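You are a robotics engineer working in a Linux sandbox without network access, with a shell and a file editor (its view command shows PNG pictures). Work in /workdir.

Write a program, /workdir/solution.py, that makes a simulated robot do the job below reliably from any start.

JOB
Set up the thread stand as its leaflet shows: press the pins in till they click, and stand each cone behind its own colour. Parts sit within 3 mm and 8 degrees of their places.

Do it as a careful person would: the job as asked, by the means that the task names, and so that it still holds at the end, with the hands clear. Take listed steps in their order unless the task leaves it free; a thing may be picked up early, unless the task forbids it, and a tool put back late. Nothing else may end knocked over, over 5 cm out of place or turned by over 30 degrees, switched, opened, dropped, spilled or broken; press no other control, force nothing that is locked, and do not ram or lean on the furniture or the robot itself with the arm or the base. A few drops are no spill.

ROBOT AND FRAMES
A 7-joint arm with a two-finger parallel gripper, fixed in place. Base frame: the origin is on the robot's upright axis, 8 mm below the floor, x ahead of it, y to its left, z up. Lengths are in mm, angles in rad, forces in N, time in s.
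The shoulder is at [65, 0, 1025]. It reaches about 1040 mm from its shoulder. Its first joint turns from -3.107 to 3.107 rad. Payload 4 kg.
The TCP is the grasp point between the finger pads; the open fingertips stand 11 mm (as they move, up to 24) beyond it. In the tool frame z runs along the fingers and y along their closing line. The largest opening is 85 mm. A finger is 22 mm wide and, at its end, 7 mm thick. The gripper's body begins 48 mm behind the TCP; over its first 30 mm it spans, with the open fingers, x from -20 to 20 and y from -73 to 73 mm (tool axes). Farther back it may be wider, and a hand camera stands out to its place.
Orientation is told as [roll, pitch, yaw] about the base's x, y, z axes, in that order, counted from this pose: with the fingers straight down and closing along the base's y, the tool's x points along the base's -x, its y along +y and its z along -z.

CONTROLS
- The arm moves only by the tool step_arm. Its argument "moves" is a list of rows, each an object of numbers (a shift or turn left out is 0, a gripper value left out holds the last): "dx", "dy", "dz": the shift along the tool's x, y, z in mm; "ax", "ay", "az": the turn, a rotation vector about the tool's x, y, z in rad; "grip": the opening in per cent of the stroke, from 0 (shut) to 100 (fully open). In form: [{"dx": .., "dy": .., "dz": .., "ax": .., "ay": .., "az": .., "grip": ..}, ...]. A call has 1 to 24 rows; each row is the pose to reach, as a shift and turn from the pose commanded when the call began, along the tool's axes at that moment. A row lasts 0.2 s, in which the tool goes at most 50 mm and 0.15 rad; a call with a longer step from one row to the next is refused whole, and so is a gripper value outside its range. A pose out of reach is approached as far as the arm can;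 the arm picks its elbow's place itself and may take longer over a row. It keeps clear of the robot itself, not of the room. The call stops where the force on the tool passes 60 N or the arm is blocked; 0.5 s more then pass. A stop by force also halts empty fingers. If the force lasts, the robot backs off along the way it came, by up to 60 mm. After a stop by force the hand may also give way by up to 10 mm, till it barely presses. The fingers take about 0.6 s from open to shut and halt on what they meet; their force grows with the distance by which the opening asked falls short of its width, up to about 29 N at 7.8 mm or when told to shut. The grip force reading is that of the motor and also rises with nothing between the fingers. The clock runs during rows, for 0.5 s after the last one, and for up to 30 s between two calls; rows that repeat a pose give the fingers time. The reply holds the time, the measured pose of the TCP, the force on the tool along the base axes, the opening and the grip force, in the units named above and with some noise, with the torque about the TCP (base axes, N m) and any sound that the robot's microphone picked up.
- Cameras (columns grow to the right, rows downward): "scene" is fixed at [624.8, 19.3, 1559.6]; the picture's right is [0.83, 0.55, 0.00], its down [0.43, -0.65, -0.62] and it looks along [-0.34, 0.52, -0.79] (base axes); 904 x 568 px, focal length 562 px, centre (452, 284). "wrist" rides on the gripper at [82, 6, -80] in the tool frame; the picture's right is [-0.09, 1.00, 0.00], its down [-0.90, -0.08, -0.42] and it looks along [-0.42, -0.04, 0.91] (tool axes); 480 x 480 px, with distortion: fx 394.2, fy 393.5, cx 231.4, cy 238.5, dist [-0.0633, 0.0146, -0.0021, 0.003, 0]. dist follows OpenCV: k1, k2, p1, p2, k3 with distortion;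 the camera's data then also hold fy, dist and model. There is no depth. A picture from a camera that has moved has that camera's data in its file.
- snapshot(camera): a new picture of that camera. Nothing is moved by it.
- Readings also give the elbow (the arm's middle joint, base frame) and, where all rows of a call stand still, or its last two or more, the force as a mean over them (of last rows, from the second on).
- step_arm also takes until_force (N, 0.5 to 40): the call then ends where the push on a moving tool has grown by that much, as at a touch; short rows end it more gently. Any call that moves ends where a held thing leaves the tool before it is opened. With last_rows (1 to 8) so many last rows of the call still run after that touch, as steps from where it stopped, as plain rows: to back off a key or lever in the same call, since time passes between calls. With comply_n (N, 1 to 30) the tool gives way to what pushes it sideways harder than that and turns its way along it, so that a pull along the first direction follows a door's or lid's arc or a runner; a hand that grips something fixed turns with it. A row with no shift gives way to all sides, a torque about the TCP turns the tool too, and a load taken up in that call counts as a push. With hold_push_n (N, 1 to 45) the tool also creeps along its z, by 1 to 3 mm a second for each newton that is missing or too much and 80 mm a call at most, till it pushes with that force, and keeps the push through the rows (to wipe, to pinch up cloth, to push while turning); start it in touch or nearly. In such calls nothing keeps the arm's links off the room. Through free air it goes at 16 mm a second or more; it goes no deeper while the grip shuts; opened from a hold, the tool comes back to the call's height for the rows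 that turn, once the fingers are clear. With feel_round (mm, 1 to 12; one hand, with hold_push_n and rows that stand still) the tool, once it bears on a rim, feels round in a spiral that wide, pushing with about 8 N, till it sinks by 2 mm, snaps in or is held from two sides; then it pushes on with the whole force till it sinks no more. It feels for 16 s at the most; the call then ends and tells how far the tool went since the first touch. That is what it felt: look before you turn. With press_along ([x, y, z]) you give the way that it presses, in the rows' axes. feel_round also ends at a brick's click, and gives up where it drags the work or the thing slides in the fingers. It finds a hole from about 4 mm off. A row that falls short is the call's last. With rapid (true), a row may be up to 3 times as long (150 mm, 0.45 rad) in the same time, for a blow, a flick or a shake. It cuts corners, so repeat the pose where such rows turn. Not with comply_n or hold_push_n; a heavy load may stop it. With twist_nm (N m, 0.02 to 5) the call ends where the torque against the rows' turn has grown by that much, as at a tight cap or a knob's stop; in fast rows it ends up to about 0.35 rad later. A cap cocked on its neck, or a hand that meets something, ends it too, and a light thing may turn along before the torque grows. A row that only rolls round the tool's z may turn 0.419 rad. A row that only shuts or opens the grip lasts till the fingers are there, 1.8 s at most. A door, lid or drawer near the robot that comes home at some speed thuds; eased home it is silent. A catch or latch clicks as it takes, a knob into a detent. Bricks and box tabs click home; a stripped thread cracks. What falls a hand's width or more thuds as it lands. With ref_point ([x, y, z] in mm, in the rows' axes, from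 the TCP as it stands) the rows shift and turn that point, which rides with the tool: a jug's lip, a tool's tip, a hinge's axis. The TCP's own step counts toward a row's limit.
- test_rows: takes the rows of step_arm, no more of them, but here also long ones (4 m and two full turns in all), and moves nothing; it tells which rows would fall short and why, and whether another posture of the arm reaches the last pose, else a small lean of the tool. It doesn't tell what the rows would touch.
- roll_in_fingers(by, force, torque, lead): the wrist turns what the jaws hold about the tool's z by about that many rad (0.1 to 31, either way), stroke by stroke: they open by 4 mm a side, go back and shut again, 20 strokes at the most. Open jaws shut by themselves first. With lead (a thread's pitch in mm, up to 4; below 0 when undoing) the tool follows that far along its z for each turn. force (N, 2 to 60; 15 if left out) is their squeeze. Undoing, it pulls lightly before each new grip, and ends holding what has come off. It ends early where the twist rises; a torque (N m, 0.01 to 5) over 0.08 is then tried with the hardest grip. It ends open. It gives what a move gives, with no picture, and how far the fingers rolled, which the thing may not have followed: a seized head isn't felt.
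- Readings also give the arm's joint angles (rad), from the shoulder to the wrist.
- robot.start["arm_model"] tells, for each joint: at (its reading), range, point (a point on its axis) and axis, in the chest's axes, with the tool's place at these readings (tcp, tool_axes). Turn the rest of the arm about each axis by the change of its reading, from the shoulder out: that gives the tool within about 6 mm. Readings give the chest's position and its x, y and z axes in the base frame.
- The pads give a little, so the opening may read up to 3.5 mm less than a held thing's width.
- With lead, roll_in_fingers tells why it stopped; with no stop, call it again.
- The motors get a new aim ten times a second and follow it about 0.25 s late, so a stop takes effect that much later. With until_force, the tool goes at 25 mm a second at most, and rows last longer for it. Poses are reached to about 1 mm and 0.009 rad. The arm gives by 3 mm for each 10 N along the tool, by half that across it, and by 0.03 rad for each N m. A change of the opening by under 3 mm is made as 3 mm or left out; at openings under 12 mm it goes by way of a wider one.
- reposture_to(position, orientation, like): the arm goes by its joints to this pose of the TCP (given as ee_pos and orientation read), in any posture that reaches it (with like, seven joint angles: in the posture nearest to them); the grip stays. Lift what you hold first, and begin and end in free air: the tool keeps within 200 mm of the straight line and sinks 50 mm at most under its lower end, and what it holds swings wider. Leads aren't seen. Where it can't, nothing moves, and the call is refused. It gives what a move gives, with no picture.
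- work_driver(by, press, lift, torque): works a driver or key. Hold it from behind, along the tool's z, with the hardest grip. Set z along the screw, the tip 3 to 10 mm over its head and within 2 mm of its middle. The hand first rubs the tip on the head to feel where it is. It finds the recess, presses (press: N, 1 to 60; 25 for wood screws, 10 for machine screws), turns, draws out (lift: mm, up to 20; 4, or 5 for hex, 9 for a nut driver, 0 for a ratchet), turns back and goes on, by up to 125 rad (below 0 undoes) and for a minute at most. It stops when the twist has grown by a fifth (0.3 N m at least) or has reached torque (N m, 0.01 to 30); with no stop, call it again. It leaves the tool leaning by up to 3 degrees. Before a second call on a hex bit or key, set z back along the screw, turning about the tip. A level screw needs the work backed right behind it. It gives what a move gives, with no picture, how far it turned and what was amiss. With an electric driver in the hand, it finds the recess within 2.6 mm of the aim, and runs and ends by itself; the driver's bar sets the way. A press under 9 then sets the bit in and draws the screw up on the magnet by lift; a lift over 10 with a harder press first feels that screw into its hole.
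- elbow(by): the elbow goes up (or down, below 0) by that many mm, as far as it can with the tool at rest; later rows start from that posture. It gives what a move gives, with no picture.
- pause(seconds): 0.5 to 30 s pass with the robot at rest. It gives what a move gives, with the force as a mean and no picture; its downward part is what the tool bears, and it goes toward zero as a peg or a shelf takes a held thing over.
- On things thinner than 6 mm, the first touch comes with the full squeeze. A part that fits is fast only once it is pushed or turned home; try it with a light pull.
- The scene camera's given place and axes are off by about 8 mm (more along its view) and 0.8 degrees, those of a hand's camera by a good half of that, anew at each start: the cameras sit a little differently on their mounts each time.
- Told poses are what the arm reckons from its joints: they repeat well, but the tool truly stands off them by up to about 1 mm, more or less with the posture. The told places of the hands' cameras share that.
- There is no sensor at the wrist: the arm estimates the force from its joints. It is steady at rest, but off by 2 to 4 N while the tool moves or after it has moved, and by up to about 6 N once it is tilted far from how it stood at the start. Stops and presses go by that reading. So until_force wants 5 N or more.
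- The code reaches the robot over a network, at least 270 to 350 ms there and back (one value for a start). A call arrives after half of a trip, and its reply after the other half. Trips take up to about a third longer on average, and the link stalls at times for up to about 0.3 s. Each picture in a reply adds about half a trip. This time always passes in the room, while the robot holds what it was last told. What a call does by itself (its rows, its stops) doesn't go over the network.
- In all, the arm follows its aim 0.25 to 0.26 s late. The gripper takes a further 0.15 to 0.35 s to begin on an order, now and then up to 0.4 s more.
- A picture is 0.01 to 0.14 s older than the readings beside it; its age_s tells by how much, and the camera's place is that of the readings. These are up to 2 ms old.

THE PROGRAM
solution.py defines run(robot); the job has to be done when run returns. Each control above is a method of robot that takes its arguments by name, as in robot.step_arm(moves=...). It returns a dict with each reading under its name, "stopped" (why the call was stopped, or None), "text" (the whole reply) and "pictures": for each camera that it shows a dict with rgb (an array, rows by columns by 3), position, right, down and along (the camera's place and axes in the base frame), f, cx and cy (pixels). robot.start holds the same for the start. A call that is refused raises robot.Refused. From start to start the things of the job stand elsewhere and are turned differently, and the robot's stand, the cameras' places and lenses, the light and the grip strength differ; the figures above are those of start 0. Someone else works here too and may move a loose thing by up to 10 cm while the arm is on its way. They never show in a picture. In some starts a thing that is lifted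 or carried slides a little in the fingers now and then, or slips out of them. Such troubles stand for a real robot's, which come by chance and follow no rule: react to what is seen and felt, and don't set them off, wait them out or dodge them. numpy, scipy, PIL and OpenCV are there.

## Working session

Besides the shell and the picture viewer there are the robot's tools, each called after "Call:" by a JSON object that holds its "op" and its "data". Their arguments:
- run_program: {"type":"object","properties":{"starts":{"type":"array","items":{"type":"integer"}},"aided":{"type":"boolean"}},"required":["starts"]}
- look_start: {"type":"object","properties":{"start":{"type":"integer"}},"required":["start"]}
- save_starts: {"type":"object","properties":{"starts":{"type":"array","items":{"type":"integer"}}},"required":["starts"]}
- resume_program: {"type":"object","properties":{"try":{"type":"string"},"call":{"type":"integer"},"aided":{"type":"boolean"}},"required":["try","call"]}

Start 0 reads:
time_s: 0.0
ee_pos: [-25.1, 376.0, 1082.8]
orientation: [0.0, 0.0, -0.002]
contact_force: [0.0, 0.0, 0.0]
torque: [0.0, 0.0, 0.0]
opening: 85.3
grasp_force: 0.2
joint angles: [1.499, 0.199, -0.363, 1.532, 0.07, 1.424, 1.274]
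elbow: [72.2, 80.2, 1438.0]
chest position: [-0.0, -0.1, 1024.9]
chest axes: [[1.0, -0.0003, 0.0], [0.0003, 1.0, 0.0], [0.0, 0.0, 1.0]]
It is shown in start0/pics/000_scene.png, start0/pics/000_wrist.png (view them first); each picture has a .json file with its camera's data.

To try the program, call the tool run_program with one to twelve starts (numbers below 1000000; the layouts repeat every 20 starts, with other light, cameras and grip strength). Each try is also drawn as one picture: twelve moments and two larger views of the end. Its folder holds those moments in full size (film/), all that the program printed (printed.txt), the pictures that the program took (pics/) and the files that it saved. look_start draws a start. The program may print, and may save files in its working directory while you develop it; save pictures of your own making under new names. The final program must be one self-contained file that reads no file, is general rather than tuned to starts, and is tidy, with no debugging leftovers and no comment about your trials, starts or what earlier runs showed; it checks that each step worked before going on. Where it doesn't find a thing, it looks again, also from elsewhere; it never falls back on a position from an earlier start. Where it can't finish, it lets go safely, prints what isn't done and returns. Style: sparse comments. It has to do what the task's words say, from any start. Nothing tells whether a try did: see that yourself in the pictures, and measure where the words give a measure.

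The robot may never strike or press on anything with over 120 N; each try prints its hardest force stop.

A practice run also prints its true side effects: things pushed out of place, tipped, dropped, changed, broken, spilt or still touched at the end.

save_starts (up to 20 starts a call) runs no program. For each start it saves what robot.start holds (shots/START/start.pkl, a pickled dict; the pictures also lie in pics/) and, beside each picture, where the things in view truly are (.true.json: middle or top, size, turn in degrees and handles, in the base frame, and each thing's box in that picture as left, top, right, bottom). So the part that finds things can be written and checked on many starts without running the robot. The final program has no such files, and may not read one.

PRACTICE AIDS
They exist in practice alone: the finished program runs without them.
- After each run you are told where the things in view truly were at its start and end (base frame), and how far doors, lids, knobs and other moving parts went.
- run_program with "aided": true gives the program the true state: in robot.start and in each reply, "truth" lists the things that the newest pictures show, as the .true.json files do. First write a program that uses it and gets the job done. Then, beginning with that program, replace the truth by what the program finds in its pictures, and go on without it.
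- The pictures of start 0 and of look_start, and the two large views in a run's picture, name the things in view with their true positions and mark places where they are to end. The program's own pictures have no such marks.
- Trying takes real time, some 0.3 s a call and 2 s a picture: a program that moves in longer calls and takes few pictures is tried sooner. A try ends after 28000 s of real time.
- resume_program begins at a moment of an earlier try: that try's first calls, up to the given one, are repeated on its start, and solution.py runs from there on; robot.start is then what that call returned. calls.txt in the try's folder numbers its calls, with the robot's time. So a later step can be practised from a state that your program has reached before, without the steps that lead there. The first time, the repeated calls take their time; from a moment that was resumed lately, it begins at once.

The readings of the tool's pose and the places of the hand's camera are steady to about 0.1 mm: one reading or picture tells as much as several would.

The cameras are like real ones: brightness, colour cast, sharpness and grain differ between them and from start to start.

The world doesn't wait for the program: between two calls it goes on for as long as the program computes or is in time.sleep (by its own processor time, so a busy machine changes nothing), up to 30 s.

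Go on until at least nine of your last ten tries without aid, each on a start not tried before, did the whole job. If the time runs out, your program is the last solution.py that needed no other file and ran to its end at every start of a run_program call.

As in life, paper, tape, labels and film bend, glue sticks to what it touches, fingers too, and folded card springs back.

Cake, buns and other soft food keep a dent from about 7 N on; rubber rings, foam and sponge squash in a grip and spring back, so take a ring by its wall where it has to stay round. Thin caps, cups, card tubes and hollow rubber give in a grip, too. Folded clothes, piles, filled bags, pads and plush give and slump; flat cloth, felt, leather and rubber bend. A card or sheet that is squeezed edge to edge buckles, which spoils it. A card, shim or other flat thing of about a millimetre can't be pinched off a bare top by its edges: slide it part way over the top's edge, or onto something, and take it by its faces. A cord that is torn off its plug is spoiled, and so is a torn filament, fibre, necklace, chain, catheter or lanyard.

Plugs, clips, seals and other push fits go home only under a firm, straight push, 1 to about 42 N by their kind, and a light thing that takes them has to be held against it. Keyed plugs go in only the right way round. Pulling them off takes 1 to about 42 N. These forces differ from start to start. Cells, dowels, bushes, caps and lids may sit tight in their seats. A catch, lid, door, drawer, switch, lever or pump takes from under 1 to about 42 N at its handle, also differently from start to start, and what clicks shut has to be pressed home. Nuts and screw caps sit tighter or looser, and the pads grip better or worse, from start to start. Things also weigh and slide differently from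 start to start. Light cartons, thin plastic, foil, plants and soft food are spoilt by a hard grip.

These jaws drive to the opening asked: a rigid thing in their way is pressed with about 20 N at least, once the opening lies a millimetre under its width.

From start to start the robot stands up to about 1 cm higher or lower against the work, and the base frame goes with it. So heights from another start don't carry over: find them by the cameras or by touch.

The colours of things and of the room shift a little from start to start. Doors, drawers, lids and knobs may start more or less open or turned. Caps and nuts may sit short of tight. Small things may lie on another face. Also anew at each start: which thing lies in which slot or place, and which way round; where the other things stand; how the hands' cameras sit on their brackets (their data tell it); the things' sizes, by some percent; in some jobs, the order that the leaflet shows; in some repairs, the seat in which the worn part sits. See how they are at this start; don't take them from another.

View /workdir/start0/pics/000_scene.png

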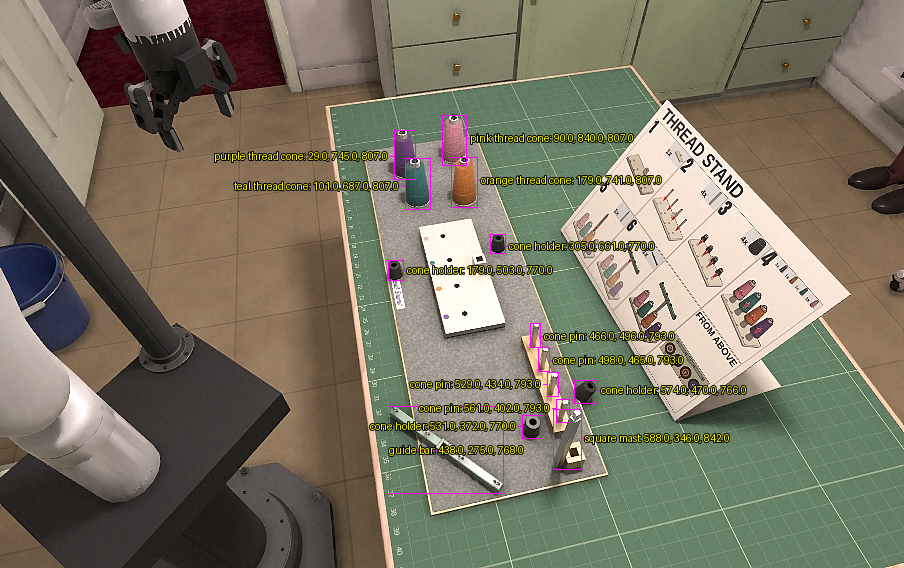

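View /workdir/start0/pics/000_wrist.png

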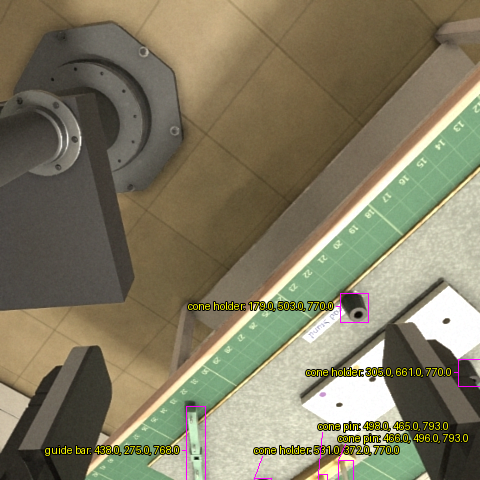

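```bash
cd /workdir; ls -laR . | head -50; cat start0/pics/*.json; nproc; python3 -c "import cv2, scipy, numpy; print(cv2.__version__, scipy.__version__, numpy.__version__)"
```

```text
.:
total 16
drwxr-xr-x  4 agent agent 4096 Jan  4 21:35 .
drwxr-xr-x 22 root  root  4096 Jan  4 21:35 ..
drwxr-xr-x  2 agent agent 4096 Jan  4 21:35 pics
drwxr-xr-x  3 agent agent 4096 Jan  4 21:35 start0

./pics:
total 8
drwxr-xr-x 2 agent agent 4096 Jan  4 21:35 .
drwxr-xr-x 4 agent agent 4096 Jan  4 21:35 ..

./start0:
total 12
drwxr-xr-x 3 agent agent 4096 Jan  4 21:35 .
drwxr-xr-x 4 agent agent 4096 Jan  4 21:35 ..
drwxr-xr-x 2 agent agent 4096 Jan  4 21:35 pics

./start0/pics:
total 1240
drwxr-xr-x 2 agent agent   4096 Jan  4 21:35 .
drwxr-xr-x 3 agent agent   4096 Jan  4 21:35 ..
-rw-r--r-- 1 agent agent    193 Jan  1  1970 000_scene.json
-rw-r--r-- 1 agent agent 887778 Jan  1  1970 000_scene.png
-rw-r--r-- 1 agent agent    275 Jan  1  1970 000_wrist.json
-rw-r--r-- 1 agent agent 363451 Jan  1  1970 000_wrist.png
{"position": [624.8, 19.3, 1559.6], "right": [0.8329, 0.5535, 0.0], "down": [0.4347, -0.6542, -0.619], "along": [-0.3426, 0.5155, -0.7854], "f": 561.5, "cx": 452.0, "cy": 284.0, "age_s": 0.116}{"position": [-105.6, 382.4, 1163.8], "right": [0.092, 0.9957, -0.005], "down": [0.9017, -0.0811, 0.4247], "along": [0.4225, -0.0436, -0.9053], "f": 394.2, "cx": 231.4, "cy": 238.5, "fy": 393.5, "dist": [-0.0633, 0.0146, -0.0021, 0.003, 0], "model": "radial", "age_s": 0.135}2
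4.12.0 1.16.1 2.3.5
```

Call:
{"op": "save_starts", "data": {"starts": [0,1,2,3,4,5,6,7,8,9,10,11,12,13,14,15,16,17,18,19]}}

```text
shots/0: start.pkl, pics/000_scene.true.json, pics/000_wrist.true.json
shots/1: start.pkl, pics/000_scene.true.json, pics/000_wrist.true.json
shots/2: start.pkl, pics/000_scene.true.json, pics/000_wrist.true.json
shots/3: start.pkl, pics/000_scene.true.json, pics/000_wrist.true.json
shots/4: start.pkl, pics/000_scene.true.json, pics/000_wrist.true.json
shots/5: start.pkl, pics/000_scene.true.json, pics/000_wrist.true.json
shots/6: start.pkl, pics/000_scene.true.json, pics/000_wrist.true.json
shots/7: start.pkl, pics/000_scene.true.json, pics/000_wrist.true.json
shots/8: start.pkl, pics/000_scene.true.json, pics/000_wrist.true.json
shots/9: start.pkl, pics/000_scene.true.json, pics/000_wrist.true.json
shots/10: start.pkl, pics/000_scene.true.json, pics/000_wrist.true.json
shots/11: start.pkl, pics/000_scene.true.json, pics/000_wrist.true.json
shots/12: start.pkl, pics/000_scene.true.json, pics/000_wrist.true.json
shots/13: start.pkl, pics/000_scene.true.json, pics/000_wrist.true.json
shots/14: start.pkl, pics/000_scene.true.json, pics/000_wrist.true.json
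shots/15: start.pkl, pics/000_scene.true.json, pics/000_wrist.true.json
shots/16: start.pkl, pics/000_scene.true.json, pics/000_wrist.true.json
shots/17: start.pkl, pics/000_scene.true.json, pics/000_wrist.true.json
shots/18: start.pkl, pics/000_scene.true.json, pics/000_wrist.true.json
shots/19: start.pkl, pics/000_scene.true.json, pics/000_wrist.true.json
```

Call:
{"op": "look_start", "data": {"start": 1}}

```text
time_s: 0.0
ee_pos: [232.8, 396.8, 1000.7]
orientation: [0.0, 0.0, 0.0]
contact_force: [0.0, 0.0, 0.0]
torque: [0.0, 0.0, 0.0]
opening: 85.2
grasp_force: 0.0
joint angles: [1.124, 0.337, -0.045, 1.597, 0.016, 1.206, 1.969]
elbow: [124.9, 123.2, 1421.9]
chest position: [0.0, -0.1, 1024.6]
chest axes: [[1.0, -0.0003, 0.0], [0.0003, 1.0, 0.0], [0.0, 0.0, 1.0]]
pictures: runs/002_start1/pics/000_scene.png, runs/002_start1/pics/000_wrist.png
```

```bash
cd /workdir; ls shots/0/pics; cat shots/0/pics/000_scene.true.json; echo; python3 -c "
import pickle
d=pickle.load(open('shots/0/start.pkl','rb'))
for k,v in d.items():
    if k!='pictures': print(k,':',v)
print({k:{a:(b if a!='rgb' else b.shape) for a,b in v.items()} for k,v in d['pictures'].items()})
"
```

```text
000_scene.json
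000_scene.png
000_scene.true.json
000_wrist.json
000_wrist.png
000_wrist.true.json
{"time_s": 0.0, "things": [{"name": "cone holder", "centre": [179.0, 503.0, 770.0], "size": [29.0, 29.0, 28.0], "yaw": -151.0, "tilt": 0, "foot_top_z": [756.0, 783.0], "box": [388, 260, 403, 280]}, {"name": "pink thread cone", "centre": [90.0, 840.0, 807.0], "size": [52.0, 52.0, 102.0], "yaw": 155.0, "tilt": 0, "foot_top_z": [756.0, 858.0], "box": [442, 115, 466, 165]}, {"name": "cone holder", "centre": [305.0, 661.0, 770.0], "size": [29.0, 29.0, 28.0], "yaw": 97.0, "tilt": 0, "foot_top_z": [756.0, 783.0], "box": [490, 234, 505, 253]}, {"name": "teal thread cone", "centre": [101.0, 687.0, 807.0], "size": [52.0, 52.0, 102.0], "yaw": 127.0, "tilt": 0, "foot_top_z": [756.0, 858.0], "box": [405, 158, 430, 209]}, {"name": "cone holder", "centre": [574.0, 470.0, 766.0], "size": [29.0, 29.0, 28.0], "yaw": 94.0, "tilt": 22, "foot_top_z": [746.0, 787.0], "box": [574, 380, 597, 403]}, {"name": "orange thread cone", "centre": [179.0, 741.0, 807.0], "size": [52.0, 52.0, 102.0], "yaw": 145.0, "tilt": 0, "foot_top_z": [756.0, 858.0], "box": [451, 157, 477, 207]}, {"name": "cone holder", "centre": [531.0, 372.0, 770.0], "size": [29.0, 29.0, 28.0], "yaw": 50.0, "tilt": 0, "foot_top_z": [756.0, 783.0], "box": [522, 415, 541, 438]}, {"name": "purple thread cone", "centre": [29.0, 745.0, 807.0], "size": [52.0, 52.0, 102.0], "yaw": -81.0, "tilt": 0, "foot_top_z": [756.0, 858.0], "box": [394, 130, 415, 179]}, {"name": "square mast", "centre": [588.0, 346.0, 842.0], "size": [11.0, 11.0, 173.0], "yaw": -28.0, "tilt": 0, "foot_top_z": [756.0, 928.0], "box": [553, 409, 581, 469]}, {"name": "guide bar", "centre": [438.0, 275.0, 768.0], "size": [200.0, 17.0, 25.0], "yaw": -4.0, "tilt": 0, "foot_top_z": [756.0, 780.0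], "box": [389, 406, 503, 493]}, {"name": "cone pin", "centre": [466.0, 496.0, 793.0], "size": [9.0, 9.0, 74.0], "yaw": 55.0, "tilt": 0, "foot_top_z": [756.0, 830.0], "box": [530, 323, 540, 347]}, {"name": "cone pin", "centre": [498.0, 465.0, 793.0], "size": [9.0, 9.0, 74.0], "yaw": 26.0, "tilt": 0, "foot_top_z": [756.0, 830.0], "box": [538, 347, 549, 371]}, {"name": "cone pin", "centre": [529.0, 434.0, 793.0], "size": [9.0, 9.0, 74.0], "yaw": -31.0, "tilt": 0, "foot_top_z": [756.0, 830.0], "box": [547, 372, 558, 396]}, {"name": "cone pin", "centre": [561.0, 402.0, 793.0], "size": [9.0, 9.0, 74.0], "yaw": 9.0, "tilt": 0, "foot_top_z": [756.0, 830.0], "box": [556, 399, 569, 422]}]}
stopped : None
text : time_s: 0.0
ee_pos: [-25.1, 376.0, 1082.8]
orientation: [0.0, 0.0, -0.002]
contact_force: [0.0, 0.0, 0.0]
torque: [0.0, 0.0, 0.0]
opening: 85.3
grasp_force: 0.2
joint angles: [1.499, 0.199, -0.363, 1.532, 0.07, 1.424, 1.274]
elbow: [72.2, 80.2, 1438.0]
chest position: [-0.0, -0.1, 1024.9]
chest axes: [[1.0, -0.0003, 0.0], [0.0003, 1.0, 0.0], [0.0, 0.0, 1.0]]
time_s : 0.0
ee_pos : [-25.1, 376.0, 1082.8]
orientation : [0.0, 0.0, -0.002]
contact_force : [0.0, 0.0, 0.0]
torque : [0.0, 0.0, 0.0]
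opening : 85.3
grasp_force : 0.2
joint angles : [1.499, 0.199, -0.363, 1.532, 0.07, 1.424, 1.274]
elbow : [72.2, 80.2, 1438.0]
chest position : [-0.0, -0.1, 1024.9]
chest axes : [[1.0, -0.0003, 0.0], [0.0003, 1.0, 0.0], [0.0, 0.0, 1.0]]
arm_model : {'at': [1.49854, 0.19862, -0.36303, 1.53153, 0.07016, 1.42489, 1.27426], 'range': [[-3.05433, 3.05433], [-2.19911, 2.19911], [-3.05433, 3.05433], [0.03491, 2.53073], [-3.05433, 3.05433], [-2.04204, 2.04204], [-3.05433, 3.05433]], 'point': [[60.0, 0.0, -128.4], [65.4, -0.4, 0.0], [74.7, 40.6, 206.2], [71.6, 80.2, 412.9], [5.7, 275.7, 383.0], [-24.9, 375.9, 367.5], [-25.2, 375.8, 200.1]], 'axis': [[0.0, 0.0, 1.0], [-0.9974, 0.0723, 0.0], [-0.0143, -0.1968, -0.9803], [-0.9575, -0.2797, 0.0701], [0.2872, -0.9467, 0.1458], [-0.957, -0.2902, 0.0007], [0.0006, 0.0006, 1.0]], 'slides': [False, False, False, False, False, False, False], 'tcp': [-25.3, 375.7, 58.0], 'tool_axes': [[-1.0, 0.0021, 0.0006], [0.0021, 1.0, -0.0006], [-0.0006, -0.0006, -1.0]]}
{'scene': {'position': array([ 624.8,   19.3, 1559.6]), 'right': array([0.8329, 0.5535, 0.    ]), 'down': array([ 0.4347, -0.6542, -0.619 ]), 'along': array([-0.3426,  0.5155, -0.7854]), 'f': 561.5, 'cx': 452.0, 'cy': 284.0, 'age_s': 0.116, 'rgb': (568, 904, 3)}, 'wrist': {'position': array([-105.6,  382.4, 1163.8]), 'right': array([ 0.092 ,  0.9957, -0.005 ]), 'down': array([ 0.9017, -0.0811,  0.4247]), 'along': array([ 0.4225, -0.0436, -0.9053]), 'f': 394.2, 'cx': 231.4, 'cy': 238.5, 'fy': 393.5, 'dist': array([-0.0633,  0.0146, -0.0021,  0.003 ,  0.    ]), 'model': 'radial', 'age_s': 0.135, 'rgb': (480, 480, 3)}}
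```

View /workdir/runs/002_start1/pics/000_scene.png

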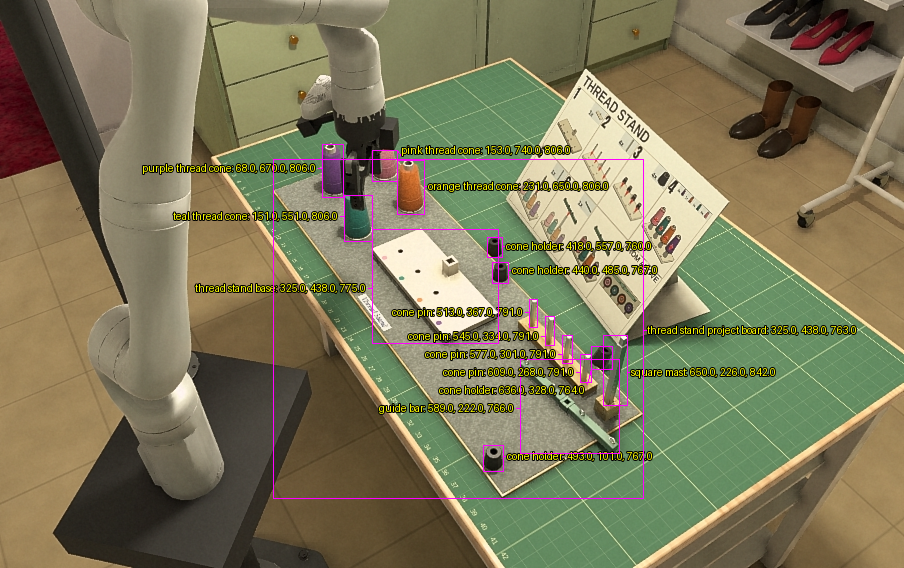

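View /workdir/runs/002_start1/pics/000_wrist.png

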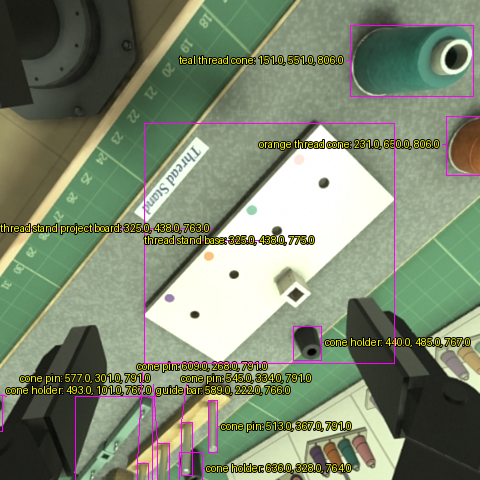

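```bash
cd /workdir; mkdir -p tmp; cat > tmp/mont.py <<'E'
import pickle,cv2,numpy as np,json
for g in range(5):
    ims=[]
    for s in range(4*g,4*g+4):
        d=pickle.load(open(f'shots/{s}/start.pkl','rb'))
        im=d['pictures']['scene']['rgb'][:,:,::-1].copy()
        cv2.putText(im,str(s),(10,30),0,1,(0,255,255),2)
        ims.append(im)
    cv2.imwrite(f'tmp/m{g}.png',np.vstack([np.hstack(ims[:2]),np.hstack(ims[2:])]))
for s in range(20):
    d=pickle.load(open(f'shots/{s}/start.pkl','rb'))
    T={}
    for c in('scene','wrist'):
        for t in json.load(open(f'shots/{s}/pics/000_{c}.true.json'))['things']:
            T[(t['name'],tuple(t['centre']))]=t
    print('start',s,d['ee_pos'],d['pictures']['scene']['position'])
    if s<6:
      for k in sorted(T):
        t=T[k];print('  ',t['name'],t['centre'],t['size'],t['yaw'],t['tilt'],t['foot_top_z'],{a:b for a,b in t.items() if a not in('name','centre','size','yaw','tilt','foot_top_z','box')})
E
python3 tmp/mont.py
```

```text
start 0 [-25.1, 376.0, 1082.8] [ 624.8   19.3 1559.6]
   cone holder [179.0, 503.0, 770.0] [29.0, 29.0, 28.0] -151.0 0 [756.0, 783.0] {}
   cone holder [305.0, 661.0, 770.0] [29.0, 29.0, 28.0] 97.0 0 [756.0, 783.0] {}
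   cone holder [531.0, 372.0, 770.0] [29.0, 29.0, 28.0] 50.0 0 [756.0, 783.0] {}
   cone holder [574.0, 470.0, 766.0] [29.0, 29.0, 28.0] 94.0 22 [746.0, 787.0] {}
   cone pin [466.0, 496.0, 793.0] [9.0, 9.0, 74.0] 55.0 0 [756.0, 830.0] {}
   cone pin [498.0, 465.0, 793.0] [9.0, 9.0, 74.0] 26.0 0 [756.0, 830.0] {}
   cone pin [529.0, 434.0, 793.0] [9.0, 9.0, 74.0] -31.0 0 [756.0, 830.0] {}
   cone pin [561.0, 402.0, 793.0] [9.0, 9.0, 74.0] 9.0 0 [756.0, 830.0] {}
   guide bar [438.0, 275.0, 768.0] [200.0, 17.0, 25.0] -4.0 0 [756.0, 780.0] {}
   orange thread cone [179.0, 741.0, 807.0] [52.0, 52.0, 102.0] 145.0 0 [756.0, 858.0] {}
   pink thread cone [90.0, 840.0, 807.0] [52.0, 52.0, 102.0] 155.0 0 [756.0, 858.0] {}
   purple thread cone [29.0, 745.0, 807.0] [52.0, 52.0, 102.0] -81.0 0 [756.0, 858.0] {}
   square mast [588.0, 346.0, 842.0] [11.0, 11.0, 173.0] -28.0 0 [756.0, 928.0] {}
   teal thread cone [101.0, 687.0, 807.0] [52.0, 52.0, 102.0] 127.0 0 [756.0, 858.0] {}
start 1 [232.8, 396.8, 1000.7] [ 558.4 -514.9 1759.9]
   cone holder [418.0, 557.0, 760.0] [30.0, 30.0, 29.0] 44.0 0 [745.0, 774.0] {}
   cone holder [440.0, 485.0, 767.0] [30.0, 30.0, 29.0] 132.0 0 [753.0, 782.0] {}
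   cone holder [493.0, 101.0, 767.0] [30.0, 30.0, 29.0] -104.0 0 [753.0, 782.0] {}
   cone holder [636.0, 328.0, 764.0] [30.0, 30.0, 29.0] -2.0 20 [743.0, 784.0] {}
   cone pin [513.0, 367.0, 791.0] [10.0, 10.0, 77.0] -26.0 0 [753.0, 829.0] {}
   cone pin [545.0, 334.0, 791.0] [10.0, 10.0, 77.0] 137.0 0 [753.0, 829.0] {}
   cone pin [577.0, 301.0, 791.0] [10.0, 10.0, 77.0] -142.0 0 [753.0, 829.0] {}
   cone pin [609.0, 268.0, 791.0] [10.0, 10.0, 77.0] 10.0 0 [753.0, 829.0] {}
   guide bar [589.0, 222.0, 766.0] [207.0, 17.0, 26.0] -40.0 0 [753.0, 779.0] {}
   orange thread cone [231.0, 650.0, 806.0] [54.0, 54.0, 105.0] -70.0 0 [753.0, 858.0] {}
   pink thread cone [153.0, 740.0, 806.0] [54.0, 54.0, 105.0] 163.0 0 [753.0, 858.0] {}
   purple thread cone [68.0, 670.0, 806.0] [54.0, 54.0, 105.0] -99.0 0 [753.0, 858.0] {}
   square mast [650.0, 226.0, 842.0] [11.0, 11.0, 178.0] -43.0 0 [753.0, 931.0] {}
   teal thread cone [151.0, 551.0, 806.0] [54.0, 54.0, 105.0] 37.0 0 [753.0, 858.0] {}
   thread stand base [325.0, 438.0, 775.0] [259.0, 106.0, 44.0] -46.0 0 [753.0, 797.0] {}
   thread stand project board [325.0, 438.0, 763.0] [824.0, 268.0, 36.0] -46.0 0 [745.0, 782.0] {}
start 2 [63.7, 490.4, 1016.0] [-268.1  984.1 1411.6]
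   cone holder [398.0, 196.0, 769.0] [30.0, 30.0, 29.0] 33.0 0 [754.0, 783.0] {}
   cone holder [490.0, 534.0, 761.0] [30.0, 30.0, 29.0] -162.0 0 [747.0, 776.0] {}
   cone holder [522.0, 330.0, 769.0] [30.0, 30.0, 29.0] -79.0 0 [754.0, 783.0] {}
   cone holder [584.0, 214.0, 761.0] [30.0, 30.0, 29.0] -6.0 0 [747.0, 776.0] {}
   cone pin [468.0, 456.0, 793.0] [10.0, 10.0, 77.0] -88.0 0 [754.0, 831.0] {}
   cone pin [497.0, 419.0, 793.0] [10.0, 10.0, 77.0] -150.0 0 [754.0, 831.0] {}
   cone pin [526.0, 383.0, 793.0] [10.0, 10.0, 77.0] -127.0 0 [754.0, 831.0] {}
   cone pin [554.0, 347.0, 793.0] [10.0, 10.0, 77.0] 93.0 0 [754.0, 831.0] {}
   guide bar [396.0, 269.0, 767.0] [208.0, 17.0, 26.0] -53.0 0 [754.0, 780.0] {}
   orange thread cone [232.0, 770.0, 807.0] [54.0, 54.0, 106.0] -5.0 0 [754.0, 860.0] {}
   pink thread cone [152.0, 842.0, 807.0] [54.0, 54.0, 106.0] -175.0 0 [754.0, 860.0] {}
   purple thread cone [73.0, 780.0, 807.0] [54.0, 54.0, 106.0] 43.0 0 [754.0, 860.0] {}
   square mast [587.0, 324.0, 844.0] [12.0, 12.0, 179.0] 124.0 0 [754.0, 934.0] {}
   teal thread cone [112.0, 688.0, 807.0] [54.0, 54.0, 106.0] 150.0 0 [754.0, 860.0] {}
   thread stand base [287.0, 546.0, 776.0] [260.0, 107.0, 44.0] -52.0 0 [754.0, 799.0] {}
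   thread stand project board [287.0, 546.0, 765.0] [830.0, 270.0, 37.0] -52.0 0 [747.0, 783.0] {}
start 3 [471.0, 270.6, 1007.7] [ 104.7 -643.8 1779.8]
   cone holder [414.0, 136.0, 770.0] [30.0, 30.0, 30.0] 158.0 0 [756.0, 785.0] {}
   cone holder [577.0, -73.0, 770.0] [30.0, 30.0, 30.0] -108.0 0 [756.0, 785.0] {}
   cone holder [652.0, 105.0, 770.0] [30.0, 30.0, 30.0] -27.0 0 [756.0, 785.0] {}
   cone holder [655.0, -144.0, 770.0] [30.0, 30.0, 30.0] -111.0 0 [756.0, 785.0] {}
   cone pin [618.0, 78.0, 795.0] [10.0, 10.0, 79.0] -57.0 0 [756.0, 834.0] {}
   cone pin [620.0, 31.0, 795.0] [10.0, 10.0, 79.0] -121.0 0 [756.0, 834.0] {}
   cone pin [622.0, -16.0, 795.0] [10.0, 10.0, 79.0] 70.0 0 [756.0, 834.0] {}
   cone pin [624.0, -63.0, 795.0] [10.0, 10.0, 79.0] 129.0 0 [756.0, 834.0] {}
   guide bar [408.0, 10.0, 769.0] [212.0, 18.0, 26.0] -154.0 0 [756.0, 782.0] {}
   orange thread cone [584.0, 475.0, 810.0] [55.0, 55.0, 108.0] 14.0 0 [756.0, 864.0] {}
   pink thread cone [569.0, 599.0, 810.0] [55.0, 55.0, 108.0] -37.0 0 [756.0, 864.0] {}
   purple thread cone [470.0, 578.0, 810.0] [55.0, 55.0, 108.0] 2.0 0 [756.0, 864.0] {}
   square mast [626.0, -123.0, 847.0] [12.0, 12.0, 183.0] 92.0 0 [756.0, 939.0] {}
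   teal thread cone [444.0, 491.0, 810.0] [55.0, 55.0, 108.0] 105.0 0 [756.0, 864.0] {}
   thread stand base [522.0, 261.0, 778.0] [266.0, 109.0, 45.0] -88.0 0 [756.0, 801.0] {}
   thread stand project board [522.0, 261.0, 766.0] [846.0, 275.0, 37.0] -88.0 0 [748.0, 785.0] {}
start 4 [337.7, 256.5, 997.5] [-411.1 1030.9 1756.2]
   cone holder [232.0, 425.0, 752.0] [29.0, 29.0, 28.0] 153.0 0 [738.0, 766.0] {}
   cone holder [472.0, 203.0, 756.0] [29.0, 29.0, 28.0] 154.0 23 [736.0, 776.0] {}
   cone holder [481.0, 428.0, 759.0] [29.0, 29.0, 28.0] 76.0 0 [745.0, 774.0] {}
   cone holder [612.0, 267.0, 755.0] [29.0, 29.0, 28.0] 8.0 16 [736.0, 774.0] {}
   cone pin [498.0, 495.0, 783.0] [9.0, 9.0, 75.0] -21.0 0 [745.0, 820.0] {}
   cone pin [530.0, 463.0, 783.0] [9.0, 9.0, 75.0] 115.0 0 [745.0, 820.0] {}
   cone pin [562.0, 432.0, 783.0] [9.0, 9.0, 75.0] -35.0 0 [745.0, 820.0] {}
   cone pin [593.0, 400.0, 783.0] [9.0, 9.0, 75.0] -29.0 0 [745.0, 820.0] {}
   guide bar [471.0, 292.0, 758.0] [202.0, 17.0, 25.0] -29.0 0 [745.0, 771.0] {}
   orange thread cone [230.0, 739.0, 797.0] [52.0, 52.0, 103.0] 177.0 0 [745.0, 848.0] {}
   pink thread cone [139.0, 826.0, 797.0] [52.0, 52.0, 103.0] 174.0 0 [745.0, 848.0] {}
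   purple thread cone [78.0, 767.0, 797.0] [52.0, 52.0, 103.0] -33.0 0 [745.0, 848.0] {}
   square mast [621.0, 336.0, 832.0] [11.0, 11.0, 174.0] 135.0 0 [745.0, 919.0] {}
   teal thread cone [159.0, 665.0, 797.0] [52.0, 52.0, 103.0] -142.0 0 [745.0, 848.0] {}
   thread stand base [313.0, 561.0, 767.0] [252.0, 104.0, 43.0] -45.0 0 [745.0, 788.0] {}
   thread stand project board [313.0, 561.0, 756.0] [804.0, 262.0, 36.0] -45.0 0 [738.0, 774.0] {}
start 5 [429.3, 163.1, 1090.7] [-486.9  519.5 1454.8]
   cone holder [135.0, 491.0, 768.0] [30.0, 30.0, 29.0] 7.0 0 [754.0, 782.0] {}
   cone holder [467.0, 283.0, 768.0] [30.0, 30.0, 29.0] -12.0 0 [754.0, 782.0] {}
   cone holder [473.0, 511.0, 768.0] [30.0, 30.0, 29.0] 24.0 0 [754.0, 782.0] {}
   cone holder [538.0, 255.0, 768.0] [30.0, 30.0, 29.0] -170.0 0 [754.0, 782.0] {}
   cone pin [459.0, 466.0, 792.0] [10.0, 10.0, 76.0] -66.0 0 [754.0, 830.0] {}
   cone pin [494.0, 437.0, 792.0] [10.0, 10.0, 76.0] -113.0 0 [754.0, 830.0] {}
   cone pin [529.0, 407.0, 792.0] [10.0, 10.0, 76.0] -146.0 0 [754.0, 830.0] {}
   cone pin [564.0, 378.0, 792.0] [10.0, 10.0, 76.0] -79.0 0 [754.0, 830.0] {}
   guide bar [440.0, 207.0, 766.0] [206.0, 17.0, 26.0] -64.0 0 [754.0, 779.0] {}
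   orange thread cone [161.0, 697.0, 806.0] [53.0, 53.0, 105.0] 103.0 0 [754.0, 858.0] {}
   pink thread cone [47.0, 778.0, 806.0] [53.0, 53.0, 105.0] -140.0 0 [754.0, 858.0] {}
   purple thread cone [-6.0, 684.0, 806.0] [53.0, 53.0, 105.0] 141.0 0 [754.0, 858.0] {}
   square mast [593.0, 317.0, 842.0] [11.0, 11.0, 177.0] 127.0 0 [754.0, 931.0] {}
   teal thread cone [75.0, 599.0, 806.0] [53.0, 53.0, 105.0] 54.0 0 [754.0, 858.0] {}
start 6 [71.3, 414.3, 1078.5] [ 488.7  -59.3 1546.9]
start 7 [470.9, 270.8, 1041.7] [-391.5  862.5 1399.1]
start 8 [340.9, 308.3, 1046.1] [-605.9  954.3 1523.1]
start 9 [389.7, 338.9, 1028.7] [-1.2000e+00  9.6310e+02  1.5398e+03]
start 10 [144.6, 417.9, 1003.0] [ 680.4  -87.8 1544.1]
start 11 [351.7, 338.8, 1031.2] [-171.9  838.  1535.1]
start 12 [198.6, 319.1, 1101.2] [ 715.8 -566.3 1637.6]
start 13 [483.3, 248.8, 1057.3] [-439.5  766.4 1916.1]
start 14 [241.0, 391.6, 1088.0] [-431.   596.7 1469.9]
start 15 [373.1, 354.6, 1035.7] [-378.5  621.8 1591.3]
start 16 [101.6, 448.4, 1063.7] [ 400.6 -200.6 1430. ]
start 17 [449.8, 167.1, 1057.3] [-554.   284.4 1835.2]
start 18 [458.0, 42.7, 1071.2] [-500.7  577.  1445.3]
start 19 [107.4, 470.1, 996.6] [-441.8  833.  1455.2]
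```

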